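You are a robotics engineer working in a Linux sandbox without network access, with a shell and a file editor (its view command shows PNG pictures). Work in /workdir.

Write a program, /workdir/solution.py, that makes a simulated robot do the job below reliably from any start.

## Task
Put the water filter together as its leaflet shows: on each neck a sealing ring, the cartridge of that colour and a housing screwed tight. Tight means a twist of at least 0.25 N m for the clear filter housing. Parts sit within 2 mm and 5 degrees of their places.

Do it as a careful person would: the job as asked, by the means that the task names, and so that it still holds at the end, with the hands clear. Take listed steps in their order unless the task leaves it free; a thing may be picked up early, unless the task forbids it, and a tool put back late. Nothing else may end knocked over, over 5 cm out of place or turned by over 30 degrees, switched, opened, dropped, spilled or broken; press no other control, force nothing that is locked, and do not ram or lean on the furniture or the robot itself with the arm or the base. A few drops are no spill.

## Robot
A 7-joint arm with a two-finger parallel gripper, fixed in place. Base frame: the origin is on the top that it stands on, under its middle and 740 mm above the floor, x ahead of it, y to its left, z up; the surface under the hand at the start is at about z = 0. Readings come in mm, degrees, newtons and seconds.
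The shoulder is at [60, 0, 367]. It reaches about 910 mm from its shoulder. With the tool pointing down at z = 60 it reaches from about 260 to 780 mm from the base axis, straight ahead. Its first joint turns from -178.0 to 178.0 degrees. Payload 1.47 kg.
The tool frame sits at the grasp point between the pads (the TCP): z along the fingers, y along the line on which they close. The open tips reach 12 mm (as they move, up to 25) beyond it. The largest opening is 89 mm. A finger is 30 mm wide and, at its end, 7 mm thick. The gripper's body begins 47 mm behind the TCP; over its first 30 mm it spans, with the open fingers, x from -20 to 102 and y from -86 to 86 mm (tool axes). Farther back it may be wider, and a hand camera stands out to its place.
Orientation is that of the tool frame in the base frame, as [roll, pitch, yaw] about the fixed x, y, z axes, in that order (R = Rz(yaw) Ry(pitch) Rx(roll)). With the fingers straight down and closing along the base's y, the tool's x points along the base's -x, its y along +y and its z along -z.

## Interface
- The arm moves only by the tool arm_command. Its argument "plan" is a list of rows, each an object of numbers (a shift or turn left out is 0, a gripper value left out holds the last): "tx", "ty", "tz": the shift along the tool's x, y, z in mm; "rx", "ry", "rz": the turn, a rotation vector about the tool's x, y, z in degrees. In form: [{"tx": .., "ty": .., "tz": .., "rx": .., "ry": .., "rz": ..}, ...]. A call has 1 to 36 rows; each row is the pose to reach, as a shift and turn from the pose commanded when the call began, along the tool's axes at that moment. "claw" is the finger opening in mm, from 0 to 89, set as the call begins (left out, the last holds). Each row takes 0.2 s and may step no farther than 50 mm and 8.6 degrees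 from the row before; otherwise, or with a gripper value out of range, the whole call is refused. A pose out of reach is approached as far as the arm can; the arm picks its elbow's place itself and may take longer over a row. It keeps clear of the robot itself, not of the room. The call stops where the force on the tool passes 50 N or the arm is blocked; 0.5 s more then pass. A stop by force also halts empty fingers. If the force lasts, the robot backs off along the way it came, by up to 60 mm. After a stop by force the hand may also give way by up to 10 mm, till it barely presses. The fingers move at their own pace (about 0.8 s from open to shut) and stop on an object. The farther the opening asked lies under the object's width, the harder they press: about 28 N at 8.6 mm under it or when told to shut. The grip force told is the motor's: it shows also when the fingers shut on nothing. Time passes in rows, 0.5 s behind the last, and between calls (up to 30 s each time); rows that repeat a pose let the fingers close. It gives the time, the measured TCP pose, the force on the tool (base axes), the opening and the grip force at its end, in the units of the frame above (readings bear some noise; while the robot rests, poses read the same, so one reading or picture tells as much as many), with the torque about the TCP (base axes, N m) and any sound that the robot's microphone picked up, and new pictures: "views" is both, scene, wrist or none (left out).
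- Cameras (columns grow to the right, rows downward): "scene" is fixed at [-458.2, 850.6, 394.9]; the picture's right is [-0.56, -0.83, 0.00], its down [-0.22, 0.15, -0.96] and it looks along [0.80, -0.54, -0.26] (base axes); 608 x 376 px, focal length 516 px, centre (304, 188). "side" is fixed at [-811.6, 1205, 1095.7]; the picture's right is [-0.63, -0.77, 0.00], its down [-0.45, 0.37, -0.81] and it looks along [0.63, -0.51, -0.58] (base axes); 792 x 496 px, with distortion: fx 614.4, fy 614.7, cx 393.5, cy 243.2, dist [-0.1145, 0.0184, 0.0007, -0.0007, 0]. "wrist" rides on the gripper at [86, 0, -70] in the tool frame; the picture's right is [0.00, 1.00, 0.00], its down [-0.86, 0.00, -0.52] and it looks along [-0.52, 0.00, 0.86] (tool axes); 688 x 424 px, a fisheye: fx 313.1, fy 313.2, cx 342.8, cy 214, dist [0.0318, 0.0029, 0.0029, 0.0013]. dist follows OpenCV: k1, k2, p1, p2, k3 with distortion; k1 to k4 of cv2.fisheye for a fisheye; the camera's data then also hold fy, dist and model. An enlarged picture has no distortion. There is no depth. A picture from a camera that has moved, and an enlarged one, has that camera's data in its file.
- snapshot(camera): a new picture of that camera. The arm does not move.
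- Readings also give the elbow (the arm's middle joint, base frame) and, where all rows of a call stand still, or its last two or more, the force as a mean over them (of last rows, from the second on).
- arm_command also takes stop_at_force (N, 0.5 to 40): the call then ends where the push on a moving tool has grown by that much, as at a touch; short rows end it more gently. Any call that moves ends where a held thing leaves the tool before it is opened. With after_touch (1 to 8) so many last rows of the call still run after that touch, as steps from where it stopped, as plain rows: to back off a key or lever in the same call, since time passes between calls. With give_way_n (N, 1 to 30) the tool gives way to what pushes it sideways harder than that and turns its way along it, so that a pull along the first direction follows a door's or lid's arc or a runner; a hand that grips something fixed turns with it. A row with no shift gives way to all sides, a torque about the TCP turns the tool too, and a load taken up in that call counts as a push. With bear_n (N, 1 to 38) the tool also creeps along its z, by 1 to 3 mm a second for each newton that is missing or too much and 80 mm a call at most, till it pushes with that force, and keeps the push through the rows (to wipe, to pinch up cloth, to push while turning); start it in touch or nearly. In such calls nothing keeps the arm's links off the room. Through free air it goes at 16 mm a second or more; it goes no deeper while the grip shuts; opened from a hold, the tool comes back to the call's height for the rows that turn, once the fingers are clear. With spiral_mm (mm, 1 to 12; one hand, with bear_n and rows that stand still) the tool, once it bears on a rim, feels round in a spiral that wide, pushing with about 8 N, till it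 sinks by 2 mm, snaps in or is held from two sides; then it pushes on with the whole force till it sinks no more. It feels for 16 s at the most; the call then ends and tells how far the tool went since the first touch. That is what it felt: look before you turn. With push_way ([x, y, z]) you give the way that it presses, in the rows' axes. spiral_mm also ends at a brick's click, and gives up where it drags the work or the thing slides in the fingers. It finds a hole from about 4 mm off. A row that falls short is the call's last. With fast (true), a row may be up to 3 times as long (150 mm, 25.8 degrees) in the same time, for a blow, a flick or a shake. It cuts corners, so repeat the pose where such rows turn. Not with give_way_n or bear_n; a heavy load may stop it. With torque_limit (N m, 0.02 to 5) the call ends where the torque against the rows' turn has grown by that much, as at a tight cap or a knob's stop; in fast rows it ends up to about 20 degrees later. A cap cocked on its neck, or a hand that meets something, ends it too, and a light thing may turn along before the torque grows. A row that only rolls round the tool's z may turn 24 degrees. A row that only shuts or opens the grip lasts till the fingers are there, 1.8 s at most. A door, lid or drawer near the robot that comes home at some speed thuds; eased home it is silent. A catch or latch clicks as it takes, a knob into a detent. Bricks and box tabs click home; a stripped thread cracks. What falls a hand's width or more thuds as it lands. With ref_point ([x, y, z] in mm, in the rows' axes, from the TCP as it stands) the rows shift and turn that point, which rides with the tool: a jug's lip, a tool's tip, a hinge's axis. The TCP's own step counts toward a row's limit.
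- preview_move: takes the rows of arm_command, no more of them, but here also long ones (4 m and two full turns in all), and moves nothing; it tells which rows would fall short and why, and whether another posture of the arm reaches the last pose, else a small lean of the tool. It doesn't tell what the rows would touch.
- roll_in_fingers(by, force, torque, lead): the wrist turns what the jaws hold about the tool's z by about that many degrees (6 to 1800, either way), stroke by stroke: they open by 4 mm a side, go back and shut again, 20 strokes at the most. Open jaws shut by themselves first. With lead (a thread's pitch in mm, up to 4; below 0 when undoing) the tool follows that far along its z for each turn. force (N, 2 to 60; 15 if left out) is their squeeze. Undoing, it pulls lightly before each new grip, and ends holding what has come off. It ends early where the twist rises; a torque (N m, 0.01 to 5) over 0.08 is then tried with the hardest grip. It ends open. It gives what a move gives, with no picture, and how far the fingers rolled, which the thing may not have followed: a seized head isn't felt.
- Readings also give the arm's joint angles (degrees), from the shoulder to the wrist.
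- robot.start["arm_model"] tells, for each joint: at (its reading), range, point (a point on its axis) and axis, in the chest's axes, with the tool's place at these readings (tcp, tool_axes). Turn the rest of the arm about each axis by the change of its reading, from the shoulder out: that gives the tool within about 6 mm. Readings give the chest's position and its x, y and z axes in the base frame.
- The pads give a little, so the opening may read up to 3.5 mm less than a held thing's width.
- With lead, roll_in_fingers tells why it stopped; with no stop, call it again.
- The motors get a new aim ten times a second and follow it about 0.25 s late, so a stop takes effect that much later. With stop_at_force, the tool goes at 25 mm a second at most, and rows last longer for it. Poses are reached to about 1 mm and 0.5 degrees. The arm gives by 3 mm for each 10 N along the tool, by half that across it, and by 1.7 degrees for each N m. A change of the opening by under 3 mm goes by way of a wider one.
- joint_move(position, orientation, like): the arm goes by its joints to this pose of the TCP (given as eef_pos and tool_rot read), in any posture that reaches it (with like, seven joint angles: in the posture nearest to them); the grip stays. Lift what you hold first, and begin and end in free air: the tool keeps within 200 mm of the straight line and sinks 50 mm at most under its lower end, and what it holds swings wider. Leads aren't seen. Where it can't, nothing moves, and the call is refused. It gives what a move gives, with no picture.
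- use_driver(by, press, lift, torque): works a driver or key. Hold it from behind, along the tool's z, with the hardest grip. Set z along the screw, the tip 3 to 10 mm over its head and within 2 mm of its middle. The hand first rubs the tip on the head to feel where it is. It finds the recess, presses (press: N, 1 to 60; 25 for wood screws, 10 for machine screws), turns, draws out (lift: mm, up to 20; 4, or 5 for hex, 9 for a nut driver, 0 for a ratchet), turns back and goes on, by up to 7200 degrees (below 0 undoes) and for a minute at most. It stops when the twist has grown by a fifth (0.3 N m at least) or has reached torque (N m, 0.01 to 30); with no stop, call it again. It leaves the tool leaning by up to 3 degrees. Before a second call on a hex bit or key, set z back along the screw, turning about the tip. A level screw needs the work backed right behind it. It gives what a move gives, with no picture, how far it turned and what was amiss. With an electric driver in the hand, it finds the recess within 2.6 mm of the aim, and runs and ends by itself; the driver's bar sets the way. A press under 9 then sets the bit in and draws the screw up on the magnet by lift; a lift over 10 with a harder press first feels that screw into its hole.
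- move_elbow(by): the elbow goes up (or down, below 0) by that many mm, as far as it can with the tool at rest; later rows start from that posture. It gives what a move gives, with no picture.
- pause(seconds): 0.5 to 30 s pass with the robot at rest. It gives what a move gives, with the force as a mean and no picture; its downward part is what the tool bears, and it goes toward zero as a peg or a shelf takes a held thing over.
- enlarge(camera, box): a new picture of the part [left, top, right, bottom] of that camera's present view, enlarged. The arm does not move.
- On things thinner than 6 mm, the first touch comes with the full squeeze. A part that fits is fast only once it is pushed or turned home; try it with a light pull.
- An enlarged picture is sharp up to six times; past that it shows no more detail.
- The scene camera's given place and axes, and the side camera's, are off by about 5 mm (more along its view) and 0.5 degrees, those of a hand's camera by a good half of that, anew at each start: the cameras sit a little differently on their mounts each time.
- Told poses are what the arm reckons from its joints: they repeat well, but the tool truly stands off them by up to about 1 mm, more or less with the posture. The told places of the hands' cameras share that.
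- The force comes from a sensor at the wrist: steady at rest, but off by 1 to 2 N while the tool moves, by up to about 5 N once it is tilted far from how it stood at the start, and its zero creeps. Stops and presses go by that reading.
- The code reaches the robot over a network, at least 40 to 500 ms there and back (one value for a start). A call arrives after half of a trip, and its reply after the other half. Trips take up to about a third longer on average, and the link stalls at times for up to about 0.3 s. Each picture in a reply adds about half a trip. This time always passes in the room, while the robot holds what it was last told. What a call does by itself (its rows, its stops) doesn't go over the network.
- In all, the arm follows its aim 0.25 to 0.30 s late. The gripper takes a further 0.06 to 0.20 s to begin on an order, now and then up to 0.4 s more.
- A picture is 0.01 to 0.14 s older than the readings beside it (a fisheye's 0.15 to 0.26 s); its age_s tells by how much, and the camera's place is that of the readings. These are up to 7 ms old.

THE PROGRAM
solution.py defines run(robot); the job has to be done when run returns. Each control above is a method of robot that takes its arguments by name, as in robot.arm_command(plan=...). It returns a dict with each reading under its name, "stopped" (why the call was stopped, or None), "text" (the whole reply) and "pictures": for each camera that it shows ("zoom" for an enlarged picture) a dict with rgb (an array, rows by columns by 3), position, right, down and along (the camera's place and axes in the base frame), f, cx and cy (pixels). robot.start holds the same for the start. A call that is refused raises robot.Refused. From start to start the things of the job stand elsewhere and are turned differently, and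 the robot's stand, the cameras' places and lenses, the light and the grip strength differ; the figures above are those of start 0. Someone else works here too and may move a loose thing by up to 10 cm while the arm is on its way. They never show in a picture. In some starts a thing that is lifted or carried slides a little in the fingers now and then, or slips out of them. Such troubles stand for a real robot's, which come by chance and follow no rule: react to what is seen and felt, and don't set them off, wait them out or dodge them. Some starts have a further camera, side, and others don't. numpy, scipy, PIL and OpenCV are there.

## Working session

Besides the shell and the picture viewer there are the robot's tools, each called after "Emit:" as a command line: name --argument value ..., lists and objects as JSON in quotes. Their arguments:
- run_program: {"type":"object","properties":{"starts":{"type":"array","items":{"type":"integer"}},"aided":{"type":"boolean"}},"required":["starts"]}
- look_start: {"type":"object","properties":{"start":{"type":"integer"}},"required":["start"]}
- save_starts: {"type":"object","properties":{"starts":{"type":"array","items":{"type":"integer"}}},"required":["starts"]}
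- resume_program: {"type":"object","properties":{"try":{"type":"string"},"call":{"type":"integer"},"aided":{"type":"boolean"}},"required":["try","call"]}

Start 0 reads:
time: 0.0
eef_pos: [148.2, 482.1, 277.2]
tool_rot: [-180.0, 0.0, -180.0]
force: [0.0, 0.0, 0.0]
torque: [0.0, 0.0, 0.0]
gripper_width: 88.8
grasp_force: 0.0
joint angles: [74.0, 6.9, 5.9, 117.2, -0.9, 56.0, -99.7]
elbow: [79.1, 85.1, 652.0]
chest position: [-0.1, -0.1, 367.0]
chest axes: [[1.0, 0.0004, 0.0], [-0.0004, 1.0, 0.0], [0.0, 0.0, 1.0]]
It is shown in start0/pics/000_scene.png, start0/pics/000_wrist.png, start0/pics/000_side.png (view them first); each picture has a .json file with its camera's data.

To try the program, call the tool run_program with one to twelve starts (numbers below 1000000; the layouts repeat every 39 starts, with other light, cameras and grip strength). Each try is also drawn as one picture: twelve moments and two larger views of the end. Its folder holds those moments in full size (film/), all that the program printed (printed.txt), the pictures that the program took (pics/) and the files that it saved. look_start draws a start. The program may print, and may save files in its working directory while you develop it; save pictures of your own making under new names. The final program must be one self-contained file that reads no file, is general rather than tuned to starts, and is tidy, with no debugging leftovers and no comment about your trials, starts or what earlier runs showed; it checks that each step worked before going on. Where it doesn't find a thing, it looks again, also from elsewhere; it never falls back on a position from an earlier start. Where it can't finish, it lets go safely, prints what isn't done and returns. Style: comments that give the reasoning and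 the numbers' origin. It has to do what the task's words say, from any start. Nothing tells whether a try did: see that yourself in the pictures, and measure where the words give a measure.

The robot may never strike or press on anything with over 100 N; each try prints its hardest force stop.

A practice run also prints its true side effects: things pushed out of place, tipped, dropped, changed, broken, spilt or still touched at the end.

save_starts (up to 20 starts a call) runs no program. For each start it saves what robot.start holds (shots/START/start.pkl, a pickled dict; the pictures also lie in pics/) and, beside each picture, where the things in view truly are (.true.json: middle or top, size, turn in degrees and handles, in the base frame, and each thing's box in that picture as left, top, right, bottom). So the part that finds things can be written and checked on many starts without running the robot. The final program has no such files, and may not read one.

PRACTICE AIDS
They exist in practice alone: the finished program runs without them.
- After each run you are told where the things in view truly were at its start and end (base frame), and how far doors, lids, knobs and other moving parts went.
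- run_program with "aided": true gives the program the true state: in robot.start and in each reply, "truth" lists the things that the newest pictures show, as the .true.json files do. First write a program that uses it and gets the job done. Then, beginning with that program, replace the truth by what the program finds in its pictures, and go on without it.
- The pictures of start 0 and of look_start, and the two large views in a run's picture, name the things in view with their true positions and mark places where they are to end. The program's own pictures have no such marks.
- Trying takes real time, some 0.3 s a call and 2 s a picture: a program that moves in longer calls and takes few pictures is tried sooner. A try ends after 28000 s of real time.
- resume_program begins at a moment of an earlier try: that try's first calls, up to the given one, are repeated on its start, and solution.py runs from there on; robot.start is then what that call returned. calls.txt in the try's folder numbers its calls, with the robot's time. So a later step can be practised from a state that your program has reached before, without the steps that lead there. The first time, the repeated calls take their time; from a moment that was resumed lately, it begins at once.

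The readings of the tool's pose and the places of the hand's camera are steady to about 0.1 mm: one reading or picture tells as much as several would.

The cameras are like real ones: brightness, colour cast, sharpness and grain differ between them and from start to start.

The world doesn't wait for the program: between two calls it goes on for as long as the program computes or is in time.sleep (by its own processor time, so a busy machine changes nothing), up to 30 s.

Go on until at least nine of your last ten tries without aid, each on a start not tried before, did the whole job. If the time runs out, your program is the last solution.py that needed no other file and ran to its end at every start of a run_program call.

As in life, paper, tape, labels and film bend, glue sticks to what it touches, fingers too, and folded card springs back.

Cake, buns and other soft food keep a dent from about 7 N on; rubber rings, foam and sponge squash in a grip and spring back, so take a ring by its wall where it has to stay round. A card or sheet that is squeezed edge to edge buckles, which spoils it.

```bash
cd /workdir; ls -laR . | head -50; cat start0/pics/*.json; nproc; free -g; python3 -c "import cv2, scipy, numpy; print(cv2.__version__, scipy.__version__, numpy.__version__)"
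```

```text
.:
total 16
drwxr-xr-x  4 agent agent 4096 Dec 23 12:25 .
drwxr-xr-x 22 root  root  4096 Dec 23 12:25 ..
drwxr-xr-x  2 agent agent 4096 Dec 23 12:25 pics
drwxr-xr-x  3 agent agent 4096 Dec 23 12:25 start0

./pics:
total 8
drwxr-xr-x 2 agent agent 4096 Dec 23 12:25 .
drwxr-xr-x 4 agent agent 4096 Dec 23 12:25 ..

./start0:
total 12
drwxr-xr-x 3 agent agent 4096 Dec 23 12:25 .
drwxr-xr-x 4 agent agent 4096 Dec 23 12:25 ..
drwxr-xr-x 2 agent agent 4096 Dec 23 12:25 pics

./start0/pics:
total 1312
drwxr-xr-x 2 agent agent   4096 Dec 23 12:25 .
drwxr-xr-x 3 agent agent   4096 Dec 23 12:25 ..
-rw-r--r-- 1 agent agent    194 Jan  1  1970 000_scene.json
-rw-r--r-- 1 agent agent 356185 Jan  1  1970 000_scene.png
-rw-r--r-- 1 agent agent    278 Jan  1  1970 000_side.json
-rw-r--r-- 1 agent agent 573821 Jan  1  1970 000_side.png
-rw-r--r-- 1 agent agent    264 Jan  1  1970 000_wrist.json
-rw-r--r-- 1 agent agent 386053 Jan  1  1970 000_wrist.png
{"position": [-458.2, 850.6, 394.9], "right": [-0.5608, -0.828, 0.0], "down": [-0.2181, 0.1477, -0.9647], "along": [0.7987, -0.541, -0.2634], "f": 516.5, "cx": 304.0, "cy": 188.0, "age_s": 0.05}{"position": [-811.6, 1205.0, 1095.7], "right": [-0.6331, -0.7741, 0.0], "down": [-0.4504, 0.3684, -0.8133], "along": [0.6295, -0.5149, -0.5819], "f": 614.4, "cx": 393.5, "cy": 243.2, "fy": 614.7, "dist": [-0.1145, 0.0184, 0.0007, -0.0007, 0], "model": "radial", "age_s": 0.025}{"position": [61.7, 482.9, 347.3], "right": [-0.0, 1.0, -0.0003], "down": [0.8565, 0.0002, 0.5162], "along": [0.5162, -0.0003, -0.8565], "f": 313.1, "cx": 342.8, "cy": 214.0, "fy": 313.2, "dist": [0.0318, 0.0029, 0.0029, 0.0013], "model": "fisheye", "age_s": 0.23}2
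               total        used        free      shared  buff/cache   available
Mem:               3           0           3           0           0           3
Swap:              0           0           0
4.12.0 1.16.1 2.3.5
```

View /workdir/start0/pics/000_scene.png

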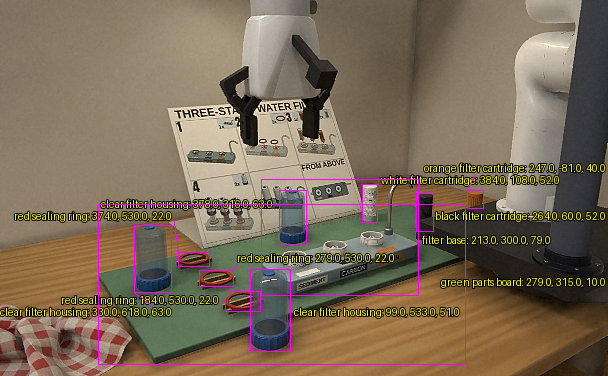

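View /workdir/start0/pics/000_wrist.png

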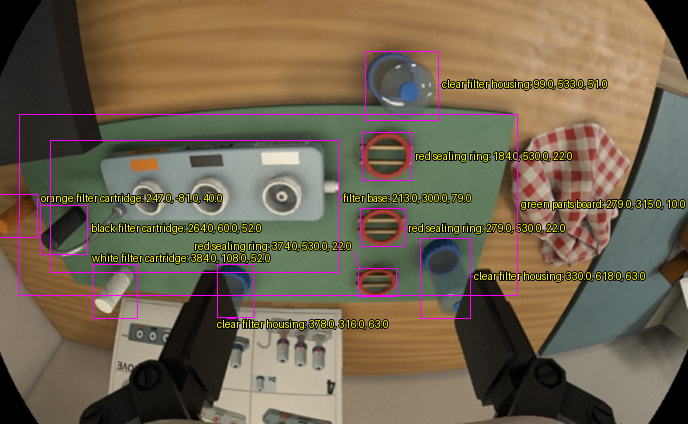

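View /workdir/start0/pics/000_side.png

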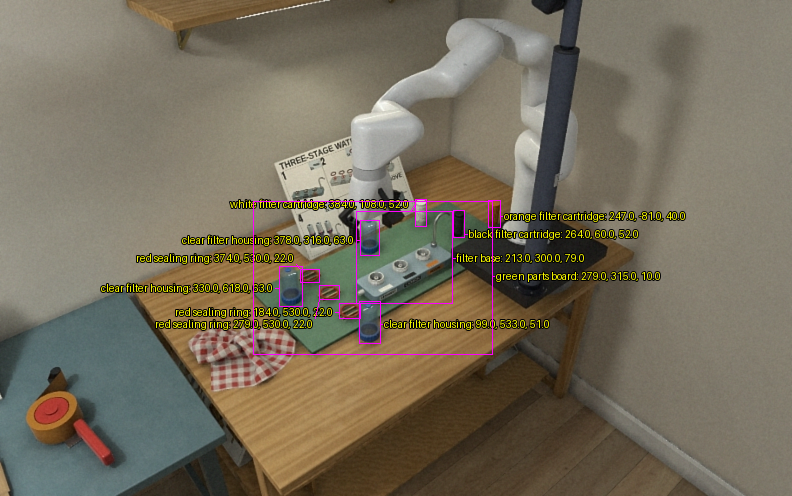

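Emit:
save_starts --starts '[0,1,2,3,4,5,6,7,8,9,10,11,12,13,14,15,16,17,18,19]'

```text
shots/0: start.pkl, pics/000_scene.true.json, pics/000_wrist.true.json, pics/000_side.true.json
shots/1: start.pkl, pics/000_scene.true.json, pics/000_wrist.true.json, pics/000_side.true.json
shots/2: start.pkl, pics/000_scene.true.json, pics/000_wrist.true.json, pics/000_side.true.json
shots/3: start.pkl, pics/000_scene.true.json, pics/000_wrist.true.json, pics/000_side.true.json
shots/4: start.pkl, pics/000_scene.true.json, pics/000_wrist.true.json, pics/000_side.true.json
shots/5: start.pkl, pics/000_scene.true.json, pics/000_wrist.true.json, pics/000_side.true.json
shots/6: start.pkl, pics/000_scene.true.json, pics/000_wrist.true.json, pics/000_side.true.json
shots/7: start.pkl, pics/000_scene.true.json, pics/000_wrist.true.json, pics/000_side.true.json
shots/8: start.pkl, pics/000_scene.true.json, pics/000_wrist.true.json, pics/000_side.true.json
shots/9: start.pkl, pics/000_scene.true.json, pics/000_wrist.true.json, pics/000_side.true.json
shots/10: start.pkl, pics/000_scene.true.json, pics/000_wrist.true.json, pics/000_side.true.json
shots/11: start.pkl, pics/000_scene.true.json, pics/000_wrist.true.json, pics/000_side.true.json
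shots/12: start.pkl, pics/000_scene.true.json, pics/000_wrist.true.json, pics/000_side.true.json
shots/13: start.pkl, pics/000_scene.true.json, pics/000_wrist.true.json, pics/000_side.true.json
shots/14: start.pkl, pics/000_scene.true.json, pics/000_wrist.true.json, pics/000_side.true.json
shots/15: start.pkl, pics/000_scene.true.json, pics/000_wrist.true.json, pics/000_side.true.json
shots/16: start.pkl, pics/000_scene.true.json, pics/000_wrist.true.json, pics/000_side.true.json
shots/17: start.pkl, pics/000_scene.true.json, pics/000_wrist.true.json, pics/000_side.true.json
shots/18: start.pkl, pics/000_scene.true.json, pics/000_wrist.true.json, pics/000_side.true.json
shots/19: start.pkl, pics/000_scene.true.json, pics/000_wrist.true.json, pics/000_side.true.json
```

Emit:
save_starts --starts '[20,21,22,23,24,25,26,27,28,29,30,31,32,33,34,35,36,37,38]'

```text
shots/20: start.pkl, pics/000_scene.true.json, pics/000_wrist.true.json, pics/000_side.true.json
shots/21: start.pkl, pics/000_scene.true.json, pics/000_wrist.true.json, pics/000_side.true.json
shots/22: start.pkl, pics/000_scene.true.json, pics/000_wrist.true.json, pics/000_side.true.json
shots/23: start.pkl, pics/000_scene.true.json, pics/000_wrist.true.json, pics/000_side.true.json
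shots/24: start.pkl, pics/000_scene.true.json, pics/000_wrist.true.json, pics/000_side.true.json
shots/25: start.pkl, pics/000_scene.true.json, pics/000_wrist.true.json, pics/000_side.true.json
shots/26: start.pkl, pics/000_scene.true.json, pics/000_wrist.true.json, pics/000_side.true.json
shots/27: start.pkl, pics/000_scene.true.json, pics/000_wrist.true.json, pics/000_side.true.json
shots/28: start.pkl, pics/000_scene.true.json, pics/000_wrist.true.json, pics/000_side.true.json
shots/29: start.pkl, pics/000_scene.true.json, pics/000_wrist.true.json, pics/000_side.true.json
shots/30: start.pkl, pics/000_scene.true.json, pics/000_wrist.true.json, pics/000_side.true.json
shots/31: start.pkl, pics/000_scene.true.json, pics/000_wrist.true.json, pics/000_side.true.json
shots/32: start.pkl, pics/000_scene.true.json, pics/000_wrist.true.json, pics/000_side.true.json
shots/33: start.pkl, pics/000_scene.true.json, pics/000_wrist.true.json, pics/000_side.true.json
shots/34: start.pkl, pics/000_scene.true.json, pics/000_wrist.true.json, pics/000_side.true.json
shots/35: start.pkl, pics/000_scene.true.json, pics/000_wrist.true.json, pics/000_side.true.json
shots/36: start.pkl, pics/000_scene.true.json, pics/000_wrist.true.json, pics/000_side.true.json
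shots/37: start.pkl, pics/000_scene.true.json, pics/000_wrist.true.json, pics/000_side.true.json
shots/38: start.pkl, pics/000_scene.true.json, pics/000_wrist.true.json, pics/000_side.true.json
```

```bash
cd /workdir; ls -R shots/0; cat shots/0/pics/000_wrist.true.json; python3 -c "
import pickle
s=pickle.load(open('shots/0/start.pkl','rb'))
for k,v in s.items():
    if k=='pictures':
        for c,p in v.items(): print(c,{a:(b if a!='rgb' else b.shape) for a,b in p.items()})
    else: print(k,v)
"
```

```text
shots/0:
pics
start.pkl

shots/0/pics:
000_scene.json
000_scene.png
000_scene.true.json
000_side.json
000_side.png
000_side.true.json
000_wrist.json
000_wrist.png
000_wrist.true.json
{"time_s": 0.0, "things": [{"name": "red sealing ring", "centre": [184.0, 530.0, 22.0], "size": [53.0, 53.0, 4.0], "yaw": 90.0, "tilt": 0, "foot_top_z": [20.0, 24.0], "box": [362, 132, 411, 180]}, {"name": "white filter cartridge", "centre": [384.0, 108.0, 52.0], "size": [32.0, 32.0, 80.0], "yaw": 119.0, "tilt": 0, "foot_top_z": [12.0, 92.0], "box": [92, 264, 137, 318]}, {"name": "red sealing ring", "centre": [279.0, 530.0, 22.0], "size": [53.0, 53.0, 4.0], "yaw": 90.0, "tilt": 0, "foot_top_z": [20.0, 24.0], "box": [360, 208, 404, 246]}, {"name": "black filter cartridge", "centre": [264.0, 60.0, 52.0], "size": [32.0, 32.0, 80.0], "yaw": -94.0, "tilt": 0, "foot_top_z": [12.0, 92.0], "box": [40, 205, 87, 254]}, {"name": "red sealing ring", "centre": [374.0, 530.0, 22.0], "size": [53.0, 53.0, 4.0], "yaw": 90.0, "tilt": 0, "foot_top_z": [20.0, 24.0], "box": [358, 268, 396, 296]}, {"name": "orange filter cartridge", "centre": [247.0, -81.0, 40.0], "size": [32.0, 32.0, 80.0], "yaw": 91.0, "tilt": 0, "foot_top_z": [0.0, 80.0], "box": [-5, 194, 37, 237]}, {"name": "clear filter housing", "centre":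 [99.0, 533.0, 51.0], "size": [51.0, 51.0, 102.0], "yaw": 123.0, "tilt": 0, "foot_top_z": [0.0, 102.0], "box": [365, 51, 438, 120]}, {"name": "clear filter housing", "centre": [330.0, 618.0, 63.0], "size": [51.0, 51.0, 102.0], "yaw": 112.0, "tilt": 0, "foot_top_z": [12.0, 114.0], "box": [420, 238, 470, 318]}, {"name": "clear filter housing", "centre": [378.0, 316.0, 63.0], "size": [51.0, 51.0, 102.0], "yaw": -161.0, "tilt": 0, "foot_top_z": [12.0, 114.0], "box": [217, 264, 253, 317]}, {"name": "filter base", "centre": [213.0, 300.0, 79.0], "size": [351.0, 92.0, 135.0], "yaw": -90.0, "tilt": 0, "foot_top_z": [12.0, 147.0], "box": [50, 140, 339, 272]}, {"name": "green parts board", "centre": [279.0, 315.0, 10.0], "size": [740.0, 300.0, 20.0], "yaw": -90.0, "tilt": 0, "foot_top_z": [0.0, 20.0], "box": [19, 114, 517, 295]}]}stopped None
text time: 0.0
eef_pos: [148.2, 482.1, 277.2]
tool_rot: [-180.0, 0.0, -180.0]
force: [0.0, 0.0, 0.0]
torque: [0.0, 0.0, 0.0]
gripper_width: 88.8
grasp_force: 0.0
joint angles: [74.0, 6.9, 5.9, 117.2, -0.9, 56.0, -99.7]
elbow: [79.1, 85.1, 652.0]
chest position: [-0.1, -0.1, 367.0]
chest axes: [[1.0, 0.0004, 0.0], [-0.0004, 1.0, 0.0], [0.0, 0.0, 1.0]]
time 0.0
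eef_pos [148.2, 482.1, 277.2]
tool_rot [-180.0, 0.0, -180.0]
force [0.0, 0.0, 0.0]
torque [0.0, 0.0, 0.0]
gripper_width 88.8
grasp_force 0.0
joint angles [74.0, 6.9, 5.9, 117.2, -0.9, 56.0, -99.7]
elbow [79.1, 85.1, 652.0]
chest position [-0.1, -0.1, 367.0]
chest axes [[1.0, 0.0004, 0.0], [-0.0004, 1.0, 0.0], [0.0, 0.0, 1.0]]
scene {'position': array([-458.2,  850.6,  394.9]), 'right': array([-0.5608, -0.828 ,  0.    ]), 'down': array([-0.2181,  0.1477, -0.9647]), 'along': array([ 0.7987, -0.541 , -0.2634]), 'f': 516.5, 'cx': 304.0, 'cy': 188.0, 'age_s': 0.05, 'rgb': (376, 608, 3)}
wrist {'position': array([ 61.7, 482.9, 347.3]), 'right': array([-0.e+00,  1.e+00, -3.e-04]), 'down': array([8.565e-01, 2.000e-04, 5.162e-01]), 'along': array([ 5.162e-01, -3.000e-04, -8.565e-01]), 'f': 313.1, 'cx': 342.8, 'cy': 214.0, 'fy': 313.2, 'dist': array([0.0318, 0.0029, 0.0029, 0.0013]), 'model': 'fisheye', 'age_s': 0.23, 'rgb': (424, 688, 3)}
side {'position': array([-811.6, 1205. , 1095.7]), 'right': array([-0.6331, -0.7741,  0.    ]), 'down': array([-0.4504,  0.3684, -0.8133]), 'along': array([ 0.6295, -0.5149, -0.5819]), 'f': 614.4, 'cx': 393.5, 'cy': 243.2, 'fy': 614.7, 'dist': array([-0.1145,  0.0184,  0.0007, -0.0007,  0.    ]), 'model': 'radial', 'age_s': 0.025, 'rgb': (496, 792, 3)}
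arm_model {'at': [73.96, 6.86, 5.89, 117.22, -0.88, 55.96, -99.65], 'range': [[-175.0, 175.0], [-116.0, 118.0], [-175.0, 175.0], [-3.0, 181.0], [-175.0, 175.0], [-95.0, 178.0], [-175.0, 175.0]], 'point': [[60.0, 0.0, 0.0], [60.0, 0.0, 0.0], [69.7, 33.6, 290.9], [78.8, 85.0, 284.7], [135.2, 407.2, 157.2], [135.2, 407.2, 157.2], [148.0, 482.1, 60.1]], 'axis': [[0.0, 0.0, 1.0], [-0.9611, 0.2763, 0.0], [0.033, 0.1148, 0.9928], [-0.9842, 0.1769, 0.0123], [0.1398, 0.8167, -0.5599], [-0.9857, 0.1685, -0.0004], [0.0004, -0.0002, -1.0]], 'slides': [False, False, False, False, False, False, False], 'tcp': [148.1, 482.1, -89.7], 'tool_axes': [[-1.0, 0.0008, -0.0004], [0.0008, 1.0, -0.0002], [0.0004, -0.0002, -1.0]]}
```

```bash
cd /workdir; cat > tab.py <<'E'
import json,pickle,glob
for s in range(39):
    st=pickle.load(open(f'shots/{s}/start.pkl','rb'))
    th={}
    for f in glob.glob(f'shots/{s}/pics/*.true.json'):
        for t in json.load(open(f))['things']:
            th[(t['name'],tuple(t['centre']))]=t
    print('==',s,st['eef_pos'],st['tool_rot'],list(st['pictures']),st['pictures']['scene']['position'],st['joint angles'])
    out=[]
    for k in sorted(th):
        t=th[k]
        n=t['name'].replace(' filter','').replace('sealing ','')
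        out.append(f"{n}{[int(v) for v in t['centre']]}"+(f"y{t['yaw']:.0f}{[int(v) for v in t['size']]}" if 'base' in n or 'board' in n else ''))
    print('  '+'; '.join(out))
E
python3 tab.py
```

```text
== 0 [148.2, 482.1, 277.2] [-180.0, 0.0, -180.0] ['scene', 'wrist', 'side'] [-458.2  850.6  394.9] [74.0, 6.9, 5.9, 117.2, -0.9, 56.0, -99.7]
  black cartridge[264, 60, 52]; clear housing[99, 533, 51]; clear housing[330, 618, 63]; clear housing[378, 316, 63]; filter base[213, 300, 79]y-90[351, 92, 135]; green parts board[279, 315, 10]y-90[740, 300, 20]; orange cartridge[247, -81, 40]; red ring[184, 530, 22]; red ring[279, 530, 22]; red ring[374, 530, 22]; white cartridge[384, 108, 52]
== 1 [348.1, 104.1, 361.0] [-180.0, 0.0, -180.0] ['scene', 'wrist', 'side'] [499.5 844.8 531. ] [60.3, -40.9, -31.7, 140.8, -20.7, 76.4, -139.6]
  black cartridge[385, -141, 52]; clear housing[445, -31, 63]; clear housing[472, 177, 63]; clear housing[778, 57, 26]; filter base[257, -44, 79]y-135[351, 92, 135]; green parts board[314, -81, 10]y-135[740, 300, 20]; orange cartridge[83, -292, 52]; red ring[399, 139, 22]; red ring[466, 71, 22]; red ring[533, 4, 22]; white cartridge[281, -237, 52]
== 2 [439.7, -145.8, 292.5] [-180.0, 0.1, -179.9] ['scene', 'wrist', 'side'] [  10.5  -21.1 1042.9] [-109.4, -52.2, 72.1, 129.3, 50.2, 78.4, 119.2]
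  black cartridge[206, -383, 52]; clear housing[335, -108, 63]; clear housing[350, 162, 63]; clear housing[552, -27, 63]; filter base[186, -115, 79]y-135[351, 92, 135]; filter leaflet[422, -374, 133]; green parts board[243, -151, 10]y-135[740, 300, 20]; orange cartridge[-137, -294, 40]; red ring[328, 68, 22]; red ring[395, 1, 22]; red ring[462, -67, 22]; white cartridge[247, -264, 52]
== 3 [397.3, -187.0, 286.2] [180.0, 0.0, -180.0] ['scene', 'wrist', 'side'] [1070.8  271.5  380.7] [-64.0, -16.0, 33.4, 137.8, 10.5, 56.1, 142.5]
  black cartridge[212, -411, 52]; clear housing[434, -347, 63]; clear housing[604, -456, 51]; clear housing[619, -100, 51]; filter base[300, -213, 79]y-180[351, 92, 135]; filter leaflet[326, -557, 133]; green parts board[315, -279, 10]y-180[740, 300, 20]; orange cartridge[59, -340, 52]; red ring[530, -374, 22]; red ring[530, -279, 22]; red ring[530, -184, 22]; white cartridge[143, -382, 52]
== 4 [437.3, 306.5, 294.7] [-180.0, 0.0, -179.9] ['scene', 'wrist', 'side'] [-146.4 1049.6  480.6] [29.0, 5.0, 10.4, 116.6, -1.0, 58.5, -140.3]
  black cartridge[381, -10, 52]; clear housing[192, 507, 63]; clear housing[311, 292, 63]; clear housing[524, 634, 26]; filter base[213, 200, 79]y-90[351, 92, 135]; filter leaflet[564, 225, 133]; green parts board[279, 215, 10]y-90[740, 300, 20]; orange cartridge[366, -154, 52]; red ring[184, 430, 22]; red ring[279, 430, 22]; red ring[374, 430, 22]; white cartridge[262, -214, 16]
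== 5 [437.5, -151.2, 360.0] [180.0, 0.0, -180.0] ['scene', 'wrist', 'side'] [1110.1  350.4  541.6] [-52.2, -15.0, 27.5, 125.3, 7.5, 68.3, 151.8]
  black cartridge[278, -331, 52]; clear housing[610, -197, 63]; clear housing[644, -279, 63]; clear housing[752, -460, 25]; filter base[300, -213, 79]y-180[351, 92, 135]; green parts board[315, -279, 10]y-180[740, 300, 20]; orange cartridge[346, -356, 52]; red ring[530, -374, 22]; red ring[530, -279, 22]; red ring[530, -184, 22]; white cartridge[72, -486, 16]
== 6 [445.2, -285.7, 271.7] [-179.9, 0.0, -179.9] ['scene', 'wrist', 'side'] [ 648.9 1020.9  614.6] [-22.3, 5.4, -14.6, 120.2, 1.6, 54.5, 142.1]
  black cartridge[218, -478, 16]; clear housing[394, -103, 63]; clear housing[494, 127, 63]; clear housing[603, 26, 63]; filter base[222, -80, 79]y-135[351, 92, 135]; filter leaflet[449, -350, 133]; green parts board[279, -116, 10]y-135[740, 300, 20]; orange cartridge[11, -368, 52]; red ring[363, 103, 22]; red ring[431, 36, 22]; red ring[498, -31, 22]; white cartridge[81, -389, 52]
== 7 [399.8, -332.7, 334.5] [-180.0, 0.0, 180.0] ['scene', 'wrist', 'side'] [595.8 665.  475.3] [-43.0, 0.9, -1.4, 114.7, 0.0, 64.4, 135.6]
  black cartridge[140, -453, 52]; clear housing[337, 261, 26]; clear housing[356, -134, 63]; clear housing[580, -68, 51]; filter base[186, -115, 79]y-135[351, 92, 135]; filter leaflet[436, -342, 133]; green parts board[243, -151, 10]y-135[740, 300, 20]; orange cartridge[25, -448, 52]; red ring[328, 68, 22]; red ring[395, 1, 22]; red ring[462, -67, 22]; white cartridge[-110, -303, 52]
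== 8 [220.9, -392.8, 350.9] [180.0, 0.0, 179.9] ['scene', 'wrist', 'side'] [944.  346.3 533. ] [-71.4, -9.5, 3.5, 123.2, 0.6, 66.2, 111.9]
  black cartridge[-23, -247, 52]; clear housing[630, -279, 63]; clear housing[648, -172, 63]; clear housing[650, -353, 63]; filter base[300, -213, 79]y-180[351, 92, 135]; filter leaflet[260, -555, 133]; green parts board[315, -279, 10]y-180[740, 300, 20]; orange cartridge[363, -409, 52]; red ring[530, -374, 22]; red ring[530, -279, 22]; red ring[530, -184, 22]; white cartridge[-10, -307, 52]
== 9 [444.2, -130.4, 281.0] [180.0, 0.0, -180.0] ['scene', 'wrist', 'side'] [1008.4  310.1  338.6] [-107.0, -51.5, 73.6, 130.5, 50.7, 76.4, 121.6]
  black cartridge[-51, -296, 52]; clear housing[461, -310, 63]; clear housing[652, -297, 63]; clear housing[654, -521, 26]; filter base[300, -213, 79]y-180[351, 92, 135]; green parts board[315, -279, 10]y-180[740, 300, 20]; orange cartridge[301, -332, 52]; red ring[530, -374, 22]; red ring[530, -279, 22]; red ring[530, -184, 22]; white cartridge[117, -399, 52]
== 10 [-9.7, 527.6, 261.2] [180.0, 0.0, 180.0] ['scene', 'wrist', 'side'] [-166.6 1079.5  456.8] [92.2, 15.6, 5.8, 108.4, -1.9, 56.1, -81.2]
  black cartridge[403, 240, 52]; clear housing[201, 652, 63]; clear housing[299, 647, 63]; clear housing[364, 327, 63]; filter base[213, 300, 79]y-90[351, 92, 135]; green parts board[279, 315, 10]y-90[740, 300, 20]; orange cartridge[391, 129, 52]; red ring[184, 530, 22]; red ring[279, 530, 22]; red ring[374, 530, 22]; white cartridge[264, 77, 52]
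== 11 [183.7, -421.0, 362.7] [-180.0, 0.0, 180.0] ['scene', 'wrist', 'side'] [1124.4  215.9  416.4] [-76.7, -7.1, 2.9, 118.8, 0.4, 68.3, 106.0]
  black cartridge[162, -345, 52]; clear housing[284, -304, 63]; clear housing[609, -84, 51]; clear housing[612, -336, 63]; filter base[300, -213, 79]y-180[351, 92, 135]; filter leaflet[295, -542, 133]; green parts board[315, -279, 10]y-180[740, 300, 20]; orange cartridge[-17, -186, 52]; red ring[530, -374, 22]; red ring[530, -279, 22]; red ring[530, -184, 22]; white cartridge[-19, -425, 52]
== 12 [448.9, -187.3, 302.1] [-180.0, 0.2, 179.9] ['scene', 'wrist', 'side'] [433.5 618.2 534.8] [-42.1, -5.9, 15.9, 127.5, 2.0, 58.0, 152.8]
  black cartridge[-38, -377, 52]; clear housing[310, 181, 51]; clear housing[390, 61, 63]; clear housing[483, -36, 63]; filter base[151, -150, 79]y-135[351, 92, 135]; filter leaflet[368, -406, 133]; green parts board[208, -187, 10]y-135[740, 300, 20]; orange cartridge[105, -462, 52]; red ring[293, 32, 22]; red ring[360, -35, 22]; red ring[427, -102, 22]; white cartridge[172, -343, 52]
== 13 [456.0, -79.2, 302.1] [-180.0, 0.0, 180.0] ['scene', 'wrist', 'side'] [663.3 978.1 458.2] [-99.9, -54.1, 70.4, 128.6, 50.6, 81.1, 128.3]
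  black cartridge[95, -334, 52]; clear housing[312, -198, 63]; clear housing[350, 128, 63]; clear housing[611, -133, 25]; filter base[151, -150, 79]y-135[351, 92, 135]; filter leaflet[370, -409, 133]; green parts board[208, -187, 10]y-135[740, 300, 20]; orange cartridge[256, -293, 52]; red napkin[560, 189, 15]; red ring[293, 32, 22]; red ring[360, -35, 22]; red ring[427, -102, 22]; white cartridge[-71, -395, 52]
== 14 [255.0, -427.9, 306.1] [180.0, 0.0, 180.0] ['scene', 'wrist', 'side'] [1264.9  408.9  645. ] [-66.1, 1.4, 0.7, 118.9, 0.0, 59.7, 114.5]
  black cartridge[77, -377, 52]; clear housing[376, -394, 63]; clear housing[627, -522, 26]; clear housing[630, -306, 63]; filter base[300, -213, 79]y-180[351, 92, 135]; filter leaflet[339, -551, 133]; green parts board[315, -279, 10]y-180[740, 300, 20]; orange cartridge[165, -335, 52]; red ring[530, -374, 22]; red ring[530, -279, 22]; red ring[530, -184, 22]; white cartridge[-24, -168, 52]
== 15 [325.5, -199.0, 274.7] [-180.0, 0.0, 180.0] ['scene', 'wrist', 'side'] [946.3 276.7 435.4] [-50.7, -24.0, 13.3, 148.7, 6.6, 54.9, 137.6]
  black cartridge[58, -332, 52]; clear housing[286, -98, 51]; clear housing[423, -145, 63]; clear housing[554, -491, 25]; filter base[100, -213, 79]y-180[351, 92, 135]; green parts board[115, -279, 10]y-180[740, 300, 20]; orange cartridge[-232, -298, 52]; red napkin[630, -262, 15]; red ring[330, -374, 22]; red ring[330, -279, 22]; red ring[330, -184, 22]; white cartridge[-149, -249, 52]
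== 16 [484.7, 214.4, 294.4] [180.0, 0.0, 180.0] ['scene', 'wrist', 'side'] [ 506.5 1109.1  585.3] [12.6, 3.2, 14.4, 118.9, -1.0, 58.0, -152.5]
  black cartridge[215, -334, 52]; clear housing[212, 180, 26]; clear housing[359, 136, 63]; clear housing[537, -56, 63]; orange cartridge[283, -224, 52]; red napkin[560, 189, 15]; red ring[293, 32, 22]; red ring[360, -35, 22]; red ring[427, -102, 22]; white cartridge[177, -392, 52]
== 17 [483.4, 76.2, 356.5] [-179.9, 0.0, 180.0] ['scene', 'wrist', 'side'] [1143.6   12.9  350.7] [93.3, -33.2, -69.1, 119.5, -31.9, 76.0, -143.7]
  black cartridge[-35, -376, 52]; clear housing[428, -315, 63]; clear housing[544, -41, 25]; clear housing[583, -88, 51]; orange cartridge[238, -386, 52]; red ring[530, -374, 22]; red ring[530, -279, 22]; red ring[530, -184, 22]; white cartridge[267, -297, 52]
== 18 [462.7, -1.4, 287.6] [180.0, 0.0, 179.9] ['scene', 'wrist', 'side'] [1349.6 -576.1  638. ] [75.8, -31.4, -68.9, 132.7, -32.8, 63.8, -153.9]
  black cartridge[-243, -296, 52]; clear housing[319, -86, 51]; clear housing[430, -279, 63]; clear housing[551, -481, 25]; orange cartridge[-170, -228, 52]; red napkin[630, -262, 15]; red ring[330, -374, 22]; red ring[330, -279, 22]; red ring[330, -184, 22]; white cartridge[25, -380, 52]
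== 19 [200.8, -393.8, 281.9] [180.0, 0.0, 180.0] ['scene', 'wrist', 'side'] [1055.9   -5.3  524.9] [-74.1, -6.7, 3.7, 132.1, 0.5, 54.6, 109.3]
  black cartridge[135, -300, 52]; clear housing[344, -298, 63]; clear housing[396, -386, 63]; clear housing[647, -268, 63]; filter base[300, -213, 79]y-180[351, 92, 135]; filter leaflet[279, -566, 133]; green parts board[315, -279, 10]y-180[740, 300, 20]; orange cartridge[-43, -211, 52]; red ring[530, -374, 22]; red ring[530, -279, 22]; red ring[530, -184, 22]; white cartridge[-26, -301, 52]
== 20 [372.4, -284.3, 320.3] [-180.0, 0.0, 180.0] ['scene', 'wrist', 'side'] [1389.7  371.2  661.7] [-49.2, -8.5, 6.6, 127.3, 1.1, 61.1, 136.8]
  black cartridge[124, -411, 52]; clear housing[429, -373, 63]; clear housing[558, -101, 51]; clear housing[615, -193, 63]; filter base[300, -213, 79]y180[351, 92, 135]; filter leaflet[292, -554, 133]; green parts board[315, -279, 10]y180[740, 300, 20]; orange cartridge[231, -326, 52]; red ring[530, -374, 22]; red ring[530, -279, 22]; red ring[530, -184, 22]; white cartridge[66, -474, 16]
== 21 [129.5, -371.1, 364.6] [-179.9, -0.1, -179.9] ['scene', 'wrist', 'side'] [742.1 261.4 494.2] [-85.5, -19.2, 5.4, 130.0, 1.8, 69.1, 98.9]
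  black cartridge[-259, -304, 52]; clear housing[97, -343, 63]; clear housing[298, -89, 51]; clear housing[326, -472, 51]; filter base[0, -213, 79]y-180[351, 92, 135]; filter leaflet[3, -558, 133]; green parts board[15, -279, 10]y-180[740, 300, 20]; orange cartridge[-170, -300, 52]; red ring[230, -374, 22]; red ring[230, -279, 22]; red ring[230, -184, 22]; white cartridge[-249, -424, 52]
== 22 [193.5, -373.9, 334.3] [179.9, 0.0, 180.0] ['scene', 'wrist', 'side'] [935.  404.5 352.9] [-76.5, -14.1, 5.7, 130.4, 1.6, 63.7, 108.3]
  black cartridge[237, -392, 52]; clear housing[435, -402, 63]; clear housing[607, -281, 63]; clear housing[663, -463, 51]; filter base[300, -213, 79]y-180[351, 92, 135]; filter leaflet[312, -548, 133]; green parts board[315, -279, 10]y-180[740, 300, 20]; orange cartridge[182, -377, 52]; red ring[530, -374, 22]; red ring[530, -279, 22]; red ring[530, -184, 22]; white cartridge[18, -321, 52]
== 23 [459.9, -47.7, 334.7] [179.9, -0.1, -180.0] ['scene', 'wrist', 'side'] [1218.8  653.5  487.9] [-93.4, -50.6, 66.7, 125.6, 45.6, 83.2, 135.3]
  black cartridge[168, -384, 52]; clear housing[420, -375, 63]; clear housing[603, -309, 63]; clear housing[638, -48, 26]; filter base[300, -213, 79]y180[351, 92, 135]; green parts board[315, -279, 10]y180[740, 300, 20]; orange cartridge[328, -302, 52]; red ring[530, -374, 22]; red ring[530, -279, 22]; red ring[530, -184, 22]; white cartridge[-99, -295, 16]
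== 24 [312.9, 310.7, 319.1] [180.0, 0.0, 179.9] ['scene', 'wrist', 'side'] [331.7 825.8 485.4] [44.6, -12.7, 5.9, 131.6, 1.5, 61.0, -130.3]
  black cartridge[325, -137, 52]; clear housing[327, 201, 51]; clear housing[428, 209, 63]; clear housing[684, 31, 51]; orange cartridge[250, -285, 52]; red ring[399, 139, 22]; red ring[466, 71, 22]; red ring[533, 4, 22]; white cartridge[54, -415, 16]
== 25 [364.7, 141.8, 354.9] [-179.9, -0.1, 179.9] ['scene', 'wrist', 'side'] [491.3 828.9 443.5] [63.1, -32.6, -31.7, 137.4, -17.3, 72.1, -138.8]
  black cartridge[95, -241, 52]; clear housing[438, 249, 63]; clear housing[492, -69, 63]; clear housing[709, 5, 26]; filter base[257, -44, 79]y-135[351, 92, 135]; green parts board[314, -81, 10]y-135[740, 300, 20]; orange cartridge[379, -156, 52]; red ring[399, 139, 22]; red ring[466, 71, 22]; red ring[533, 4, 22]; white cartridge[104, -312, 52]
== 26 [459.6, -56.7, 298.9] [-179.9, 0.1, -180.0] ['scene', 'wrist', 'side'] [452.5 761.4 469.9] [-95.7, -52.4, 70.8, 129.3, 49.6, 79.2, 132.4]
  black cartridge[221, -308, 52]; clear housing[320, 257, 25]; clear housing[364, -158, 63]; clear housing[472, 130, 63]; filter base[222, -80, 79]y-135[351, 92, 135]; filter leaflet[482, -316, 133]; green parts board[279, -116, 10]y-135[740, 300, 20]; orange cartridge[28, -474, 16]; red ring[363, 103, 22]; red ring[431, 36, 22]; red ring[498, -31, 22]; white cartridge[122, -307, 52]
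== 27 [370.6, -209.3, 307.3] [-180.0, 0.0, 179.9] ['scene', 'wrist', 'side'] [867.8 158.  522. ] [-53.5, -18.0, 18.2, 137.7, 6.4, 59.6, 140.7]
  black cartridge[-47, -385, 52]; clear housing[178, -339, 63]; clear housing[380, -279, 63]; clear housing[449, -520, 25]; filter base[50, -213, 79]y-180[351, 92, 135]; green parts board[65, -279, 10]y-180[740, 300, 20]; orange cartridge[45, -404, 52]; red napkin[580, -262, 15]; red ring[280, -374, 22]; red ring[280, -279, 22]; red ring[280, -184, 22]; white cartridge[69, -309, 52]
== 28 [460.5, -49.7, 355.4] [-180.0, 0.0, -179.9] ['scene', 'wrist', 'side'] [1081.5  381.8  562.3] [-94.4, -51.0, 64.7, 123.0, 44.7, 86.4, 135.0]
  black cartridge[103, -314, 52]; clear housing[618, -426, 63]; clear housing[664, -91, 51]; clear housing[768, -473, 25]; filter base[300, -213, 79]y-180[351, 92, 135]; green parts board[315, -279, 10]y-180[740, 300, 20]; orange cartridge[1, -240, 52]; red ring[530, -374, 22]; red ring[530, -279, 22]; red ring[530, -184, 22]; white cartridge[-34, -343, 52]
== 29 [427.5, -14.3, 303.7] [-180.0, 0.1, 179.9] ['scene', 'wrist', 'side'] [872.5  33.4 525.3] [-99.8, 58.0, 115.4, 135.0, -50.5, 83.2, -139.7]
  black cartridge[82, -304, 52]; clear housing[178, -380, 63]; clear housing[364, -85, 51]; clear housing[372, -426, 63]; orange cartridge[-355, -336, 16]; red napkin[580, -262, 15]; red ring[280, -374, 22]; red ring[280, -279, 22]; red ring[280, -184, 22]; white cartridge[-195, -416, 52]
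== 30 [414.4, -206.1, 338.0] [-180.0, 0.0, 180.0] ['scene', 'wrist', 'side'] [1512.9  492.8  526.5] [-47.3, -12.2, 16.0, 127.6, 3.7, 64.2, 146.7]
  black cartridge[-35, -342, 52]; clear housing[249, -89, 51]; clear housing[355, -291, 63]; clear housing[401, -518, 25]; orange cartridge[-281, -384, 52]; red napkin[580, -262, 15]; red ring[280, -374, 22]; red ring[280, -279, 22]; red ring[280, -184, 22]; white cartridge[-138, -389, 52]
== 31 [255.8, -336.5, 345.7] [180.0, 0.0, -179.8] ['scene', 'wrist', 'side'] [1110.5  262.5  531.2] [-65.5, -16.2, 5.2, 130.4, 1.6, 65.7, 118.7]
  black cartridge[309, -403, 52]; clear housing[626, -305, 63]; clear housing[659, -35, 26]; clear housing[719, -475, 25]; filter base[300, -213, 79]y180[351, 92, 135]; filter leaflet[347, -549, 133]; green parts board[315, -279, 10]y180[740, 300, 20]; orange cartridge[274, -336, 52]; red ring[530, -374, 22]; red ring[530, -279, 22]; red ring[530, -184, 22]; white cartridge[-100, -253, 16]
== 32 [399.7, 288.3, 290.8] [-179.9, 0.0, -179.9] ['scene', 'wrist', 'side'] [ 690.5 1036.1  413.9] [34.8, -2.2, 5.5, 125.6, 0.1, 56.6, -139.9]
  black cartridge[-165, -266, 16]; clear housing[332, -120, 63]; clear housing[406, -50, 63]; clear housing[552, 71, 63]; orange cartridge[3, -318, 52]; red napkin[631, 260, 15]; red ring[363, 103, 22]; red ring[431, 36, 22]; red ring[498, -31, 22]; white cartridge[270, -197, 52]
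== 33 [268.7, -344.9, 361.7] [180.0, 0.0, 180.0] ['scene', 'wrist', 'side'] [1158.3  109.6  480.2] [-65.0, -14.0, 5.7, 125.8, 1.5, 68.2, 119.9]
  black cartridge[247, -392, 52]; clear housing[460, -314, 63]; clear housing[566, -93, 51]; clear housing[663, -533, 25]; filter base[300, -213, 79]y-180[351, 92, 135]; filter leaflet[260, -560, 133]; green parts board[315, -279, 10]y-180[740, 300, 20]; orange cartridge[-86, -228, 40]; red ring[530, -374, 22]; red ring[530, -279, 22]; red ring[530, -184, 22]; white cartridge[67, -295, 52]
== 34 [451.8, -101.5, 319.3] [180.0, 0.0, -179.9] ['scene', 'wrist', 'side'] [966.2 292.6 531.9] [-103.2, -53.9, 68.5, 126.7, 49.2, 83.4, 125.4]
  black cartridge[190, -363, 52]; clear housing[595, -97, 51]; clear housing[634, -304, 63]; clear housing[656, -462, 51]; filter base[300, -213, 79]y-180[351, 92, 135]; green parts board[315, -279, 10]y-180[740, 300, 20]; orange cartridge[6, -286, 52]; red ring[530, -374, 22]; red ring[530, -279, 22]; red ring[530, -184, 22]; white cartridge[216, -414, 52]
== 35 [176.3, -404.8, 327.3] [-180.0, 0.0, 180.0] ['scene', 'wrist', 'side'] [1161.5   36.5  446.1] [-77.9, -9.1, 3.7, 126.7, 0.7, 62.3, 105.5]
  black cartridge[82, -348, 52]; clear housing[380, -343, 63]; clear housing[519, -92, 51]; clear housing[616, -49, 26]; filter base[300, -213, 79]y180[351, 92, 135]; filter leaflet[203, -548, 133]; green parts board[315, -279, 10]y180[740, 300, 20]; orange cartridge[146, -356, 52]; red ring[530, -374, 22]; red ring[530, -279, 22]; red ring[530, -184, 22]; white cartridge[34, -275, 52]
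== 36 [75.7, 502.2, 273.7] [180.0, 0.0, -179.9] ['scene', 'wrist', 'side'] [-486.5  724.5  387.6] [82.8, 9.3, 5.7, 114.7, -1.1, 56.1, -91.0]
  black cartridge[321, -61, 52]; clear housing[45, 435, 25]; clear housing[222, 419, 63]; clear housing[396, 244, 63]; orange cartridge[360, -252, 52]; red napkin[262, 630, 15]; red ring[184, 330, 22]; red ring[279, 330, 22]; red ring[374, 330, 22]; white cartridge[390, -43, 52]
== 37 [232.2, -404.6, 329.6] [180.0, 0.0, -180.0] ['scene', 'wrist', 'side'] [1021.   173.1  481.1] [-69.4, -5.6, 2.4, 122.8, 0.2, 62.9, 112.8]
  black cartridge[278, -384, 52]; clear housing[622, -403, 63]; clear housing[640, -98, 51]; clear housing[656, -260, 63]; filter base[300, -213, 79]y-180[351, 92, 135]; filter leaflet[296, -551, 133]; green parts board[315, -279, 10]y-180[740, 300, 20]; orange cartridge[-18, -257, 52]; red ring[530, -374, 22]; red ring[530, -279, 22]; red ring[530, -184, 22]; white cartridge[111, -296, 52]
== 38 [452.8, -96.5, 303.9] [180.0, 0.0, -179.9] ['scene', 'wrist', 'side'] [1357.9  368.9  637.7] [-102.6, -54.2, 70.3, 128.3, 50.5, 81.5, 125.7]
  black cartridge[56, -424, 52]; clear housing[573, -94, 51]; clear housing[631, -308, 63]; clear housing[643, -457, 51]; filter base[300, -213, 79]y-180[351, 92, 135]; green parts board[315, -279, 10]y-180[740, 300, 20]; orange cartridge[358, -411, 52]; red ring[530, -374, 22]; red ring[530, -279, 22]; red ring[530, -184, 22]; white cartridge[-82, -167, 40]
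```

```bash
cd /workdir; cat > mont.py <<'E'
import sys,pickle,cv2,numpy as np
def montage(imgs,cols,w=None):
    if w: imgs=[cv2.resize(i,(w,int(i.shape[0]*w/i.shape[1])),interpolation=cv2.INTER_AREA) for i in imgs]
    h=max(i.shape[0] for i in imgs); W=max(i.shape[1] for i in imgs)
    rows=(len(imgs)+cols-1)//cols
    out=np.zeros((rows*h,cols*W,3),np.uint8)
    for k,i in enumerate(imgs):
        out[k//cols*h:k//cols*h+i.shape[0],k%cols*W:k%cols*W+i.shape[1]]=i
    return out
if __name__=='__main__':
    cam=sys.argv[1]; ims=[]
    for s in sys.argv[2:]:
        st=pickle.load(open(f'shots/{s}/start.pkl','rb'))
        im=st['pictures'][cam]['rgb'][:,:,::-1].copy()
        cv2.putText(im,s,(10,25),0,0.8,(0,255,255),2)
        ims.append(im)
    cv2.imwrite('m.png',montage(ims,3))
E
python3 mont.py scene 1 2 3 4 5 6 7 13 15; cp m.png m1.png; python3 mont.py wrist 1 2 3 4 5 6 7 13 15
```

```text
(no output)
```

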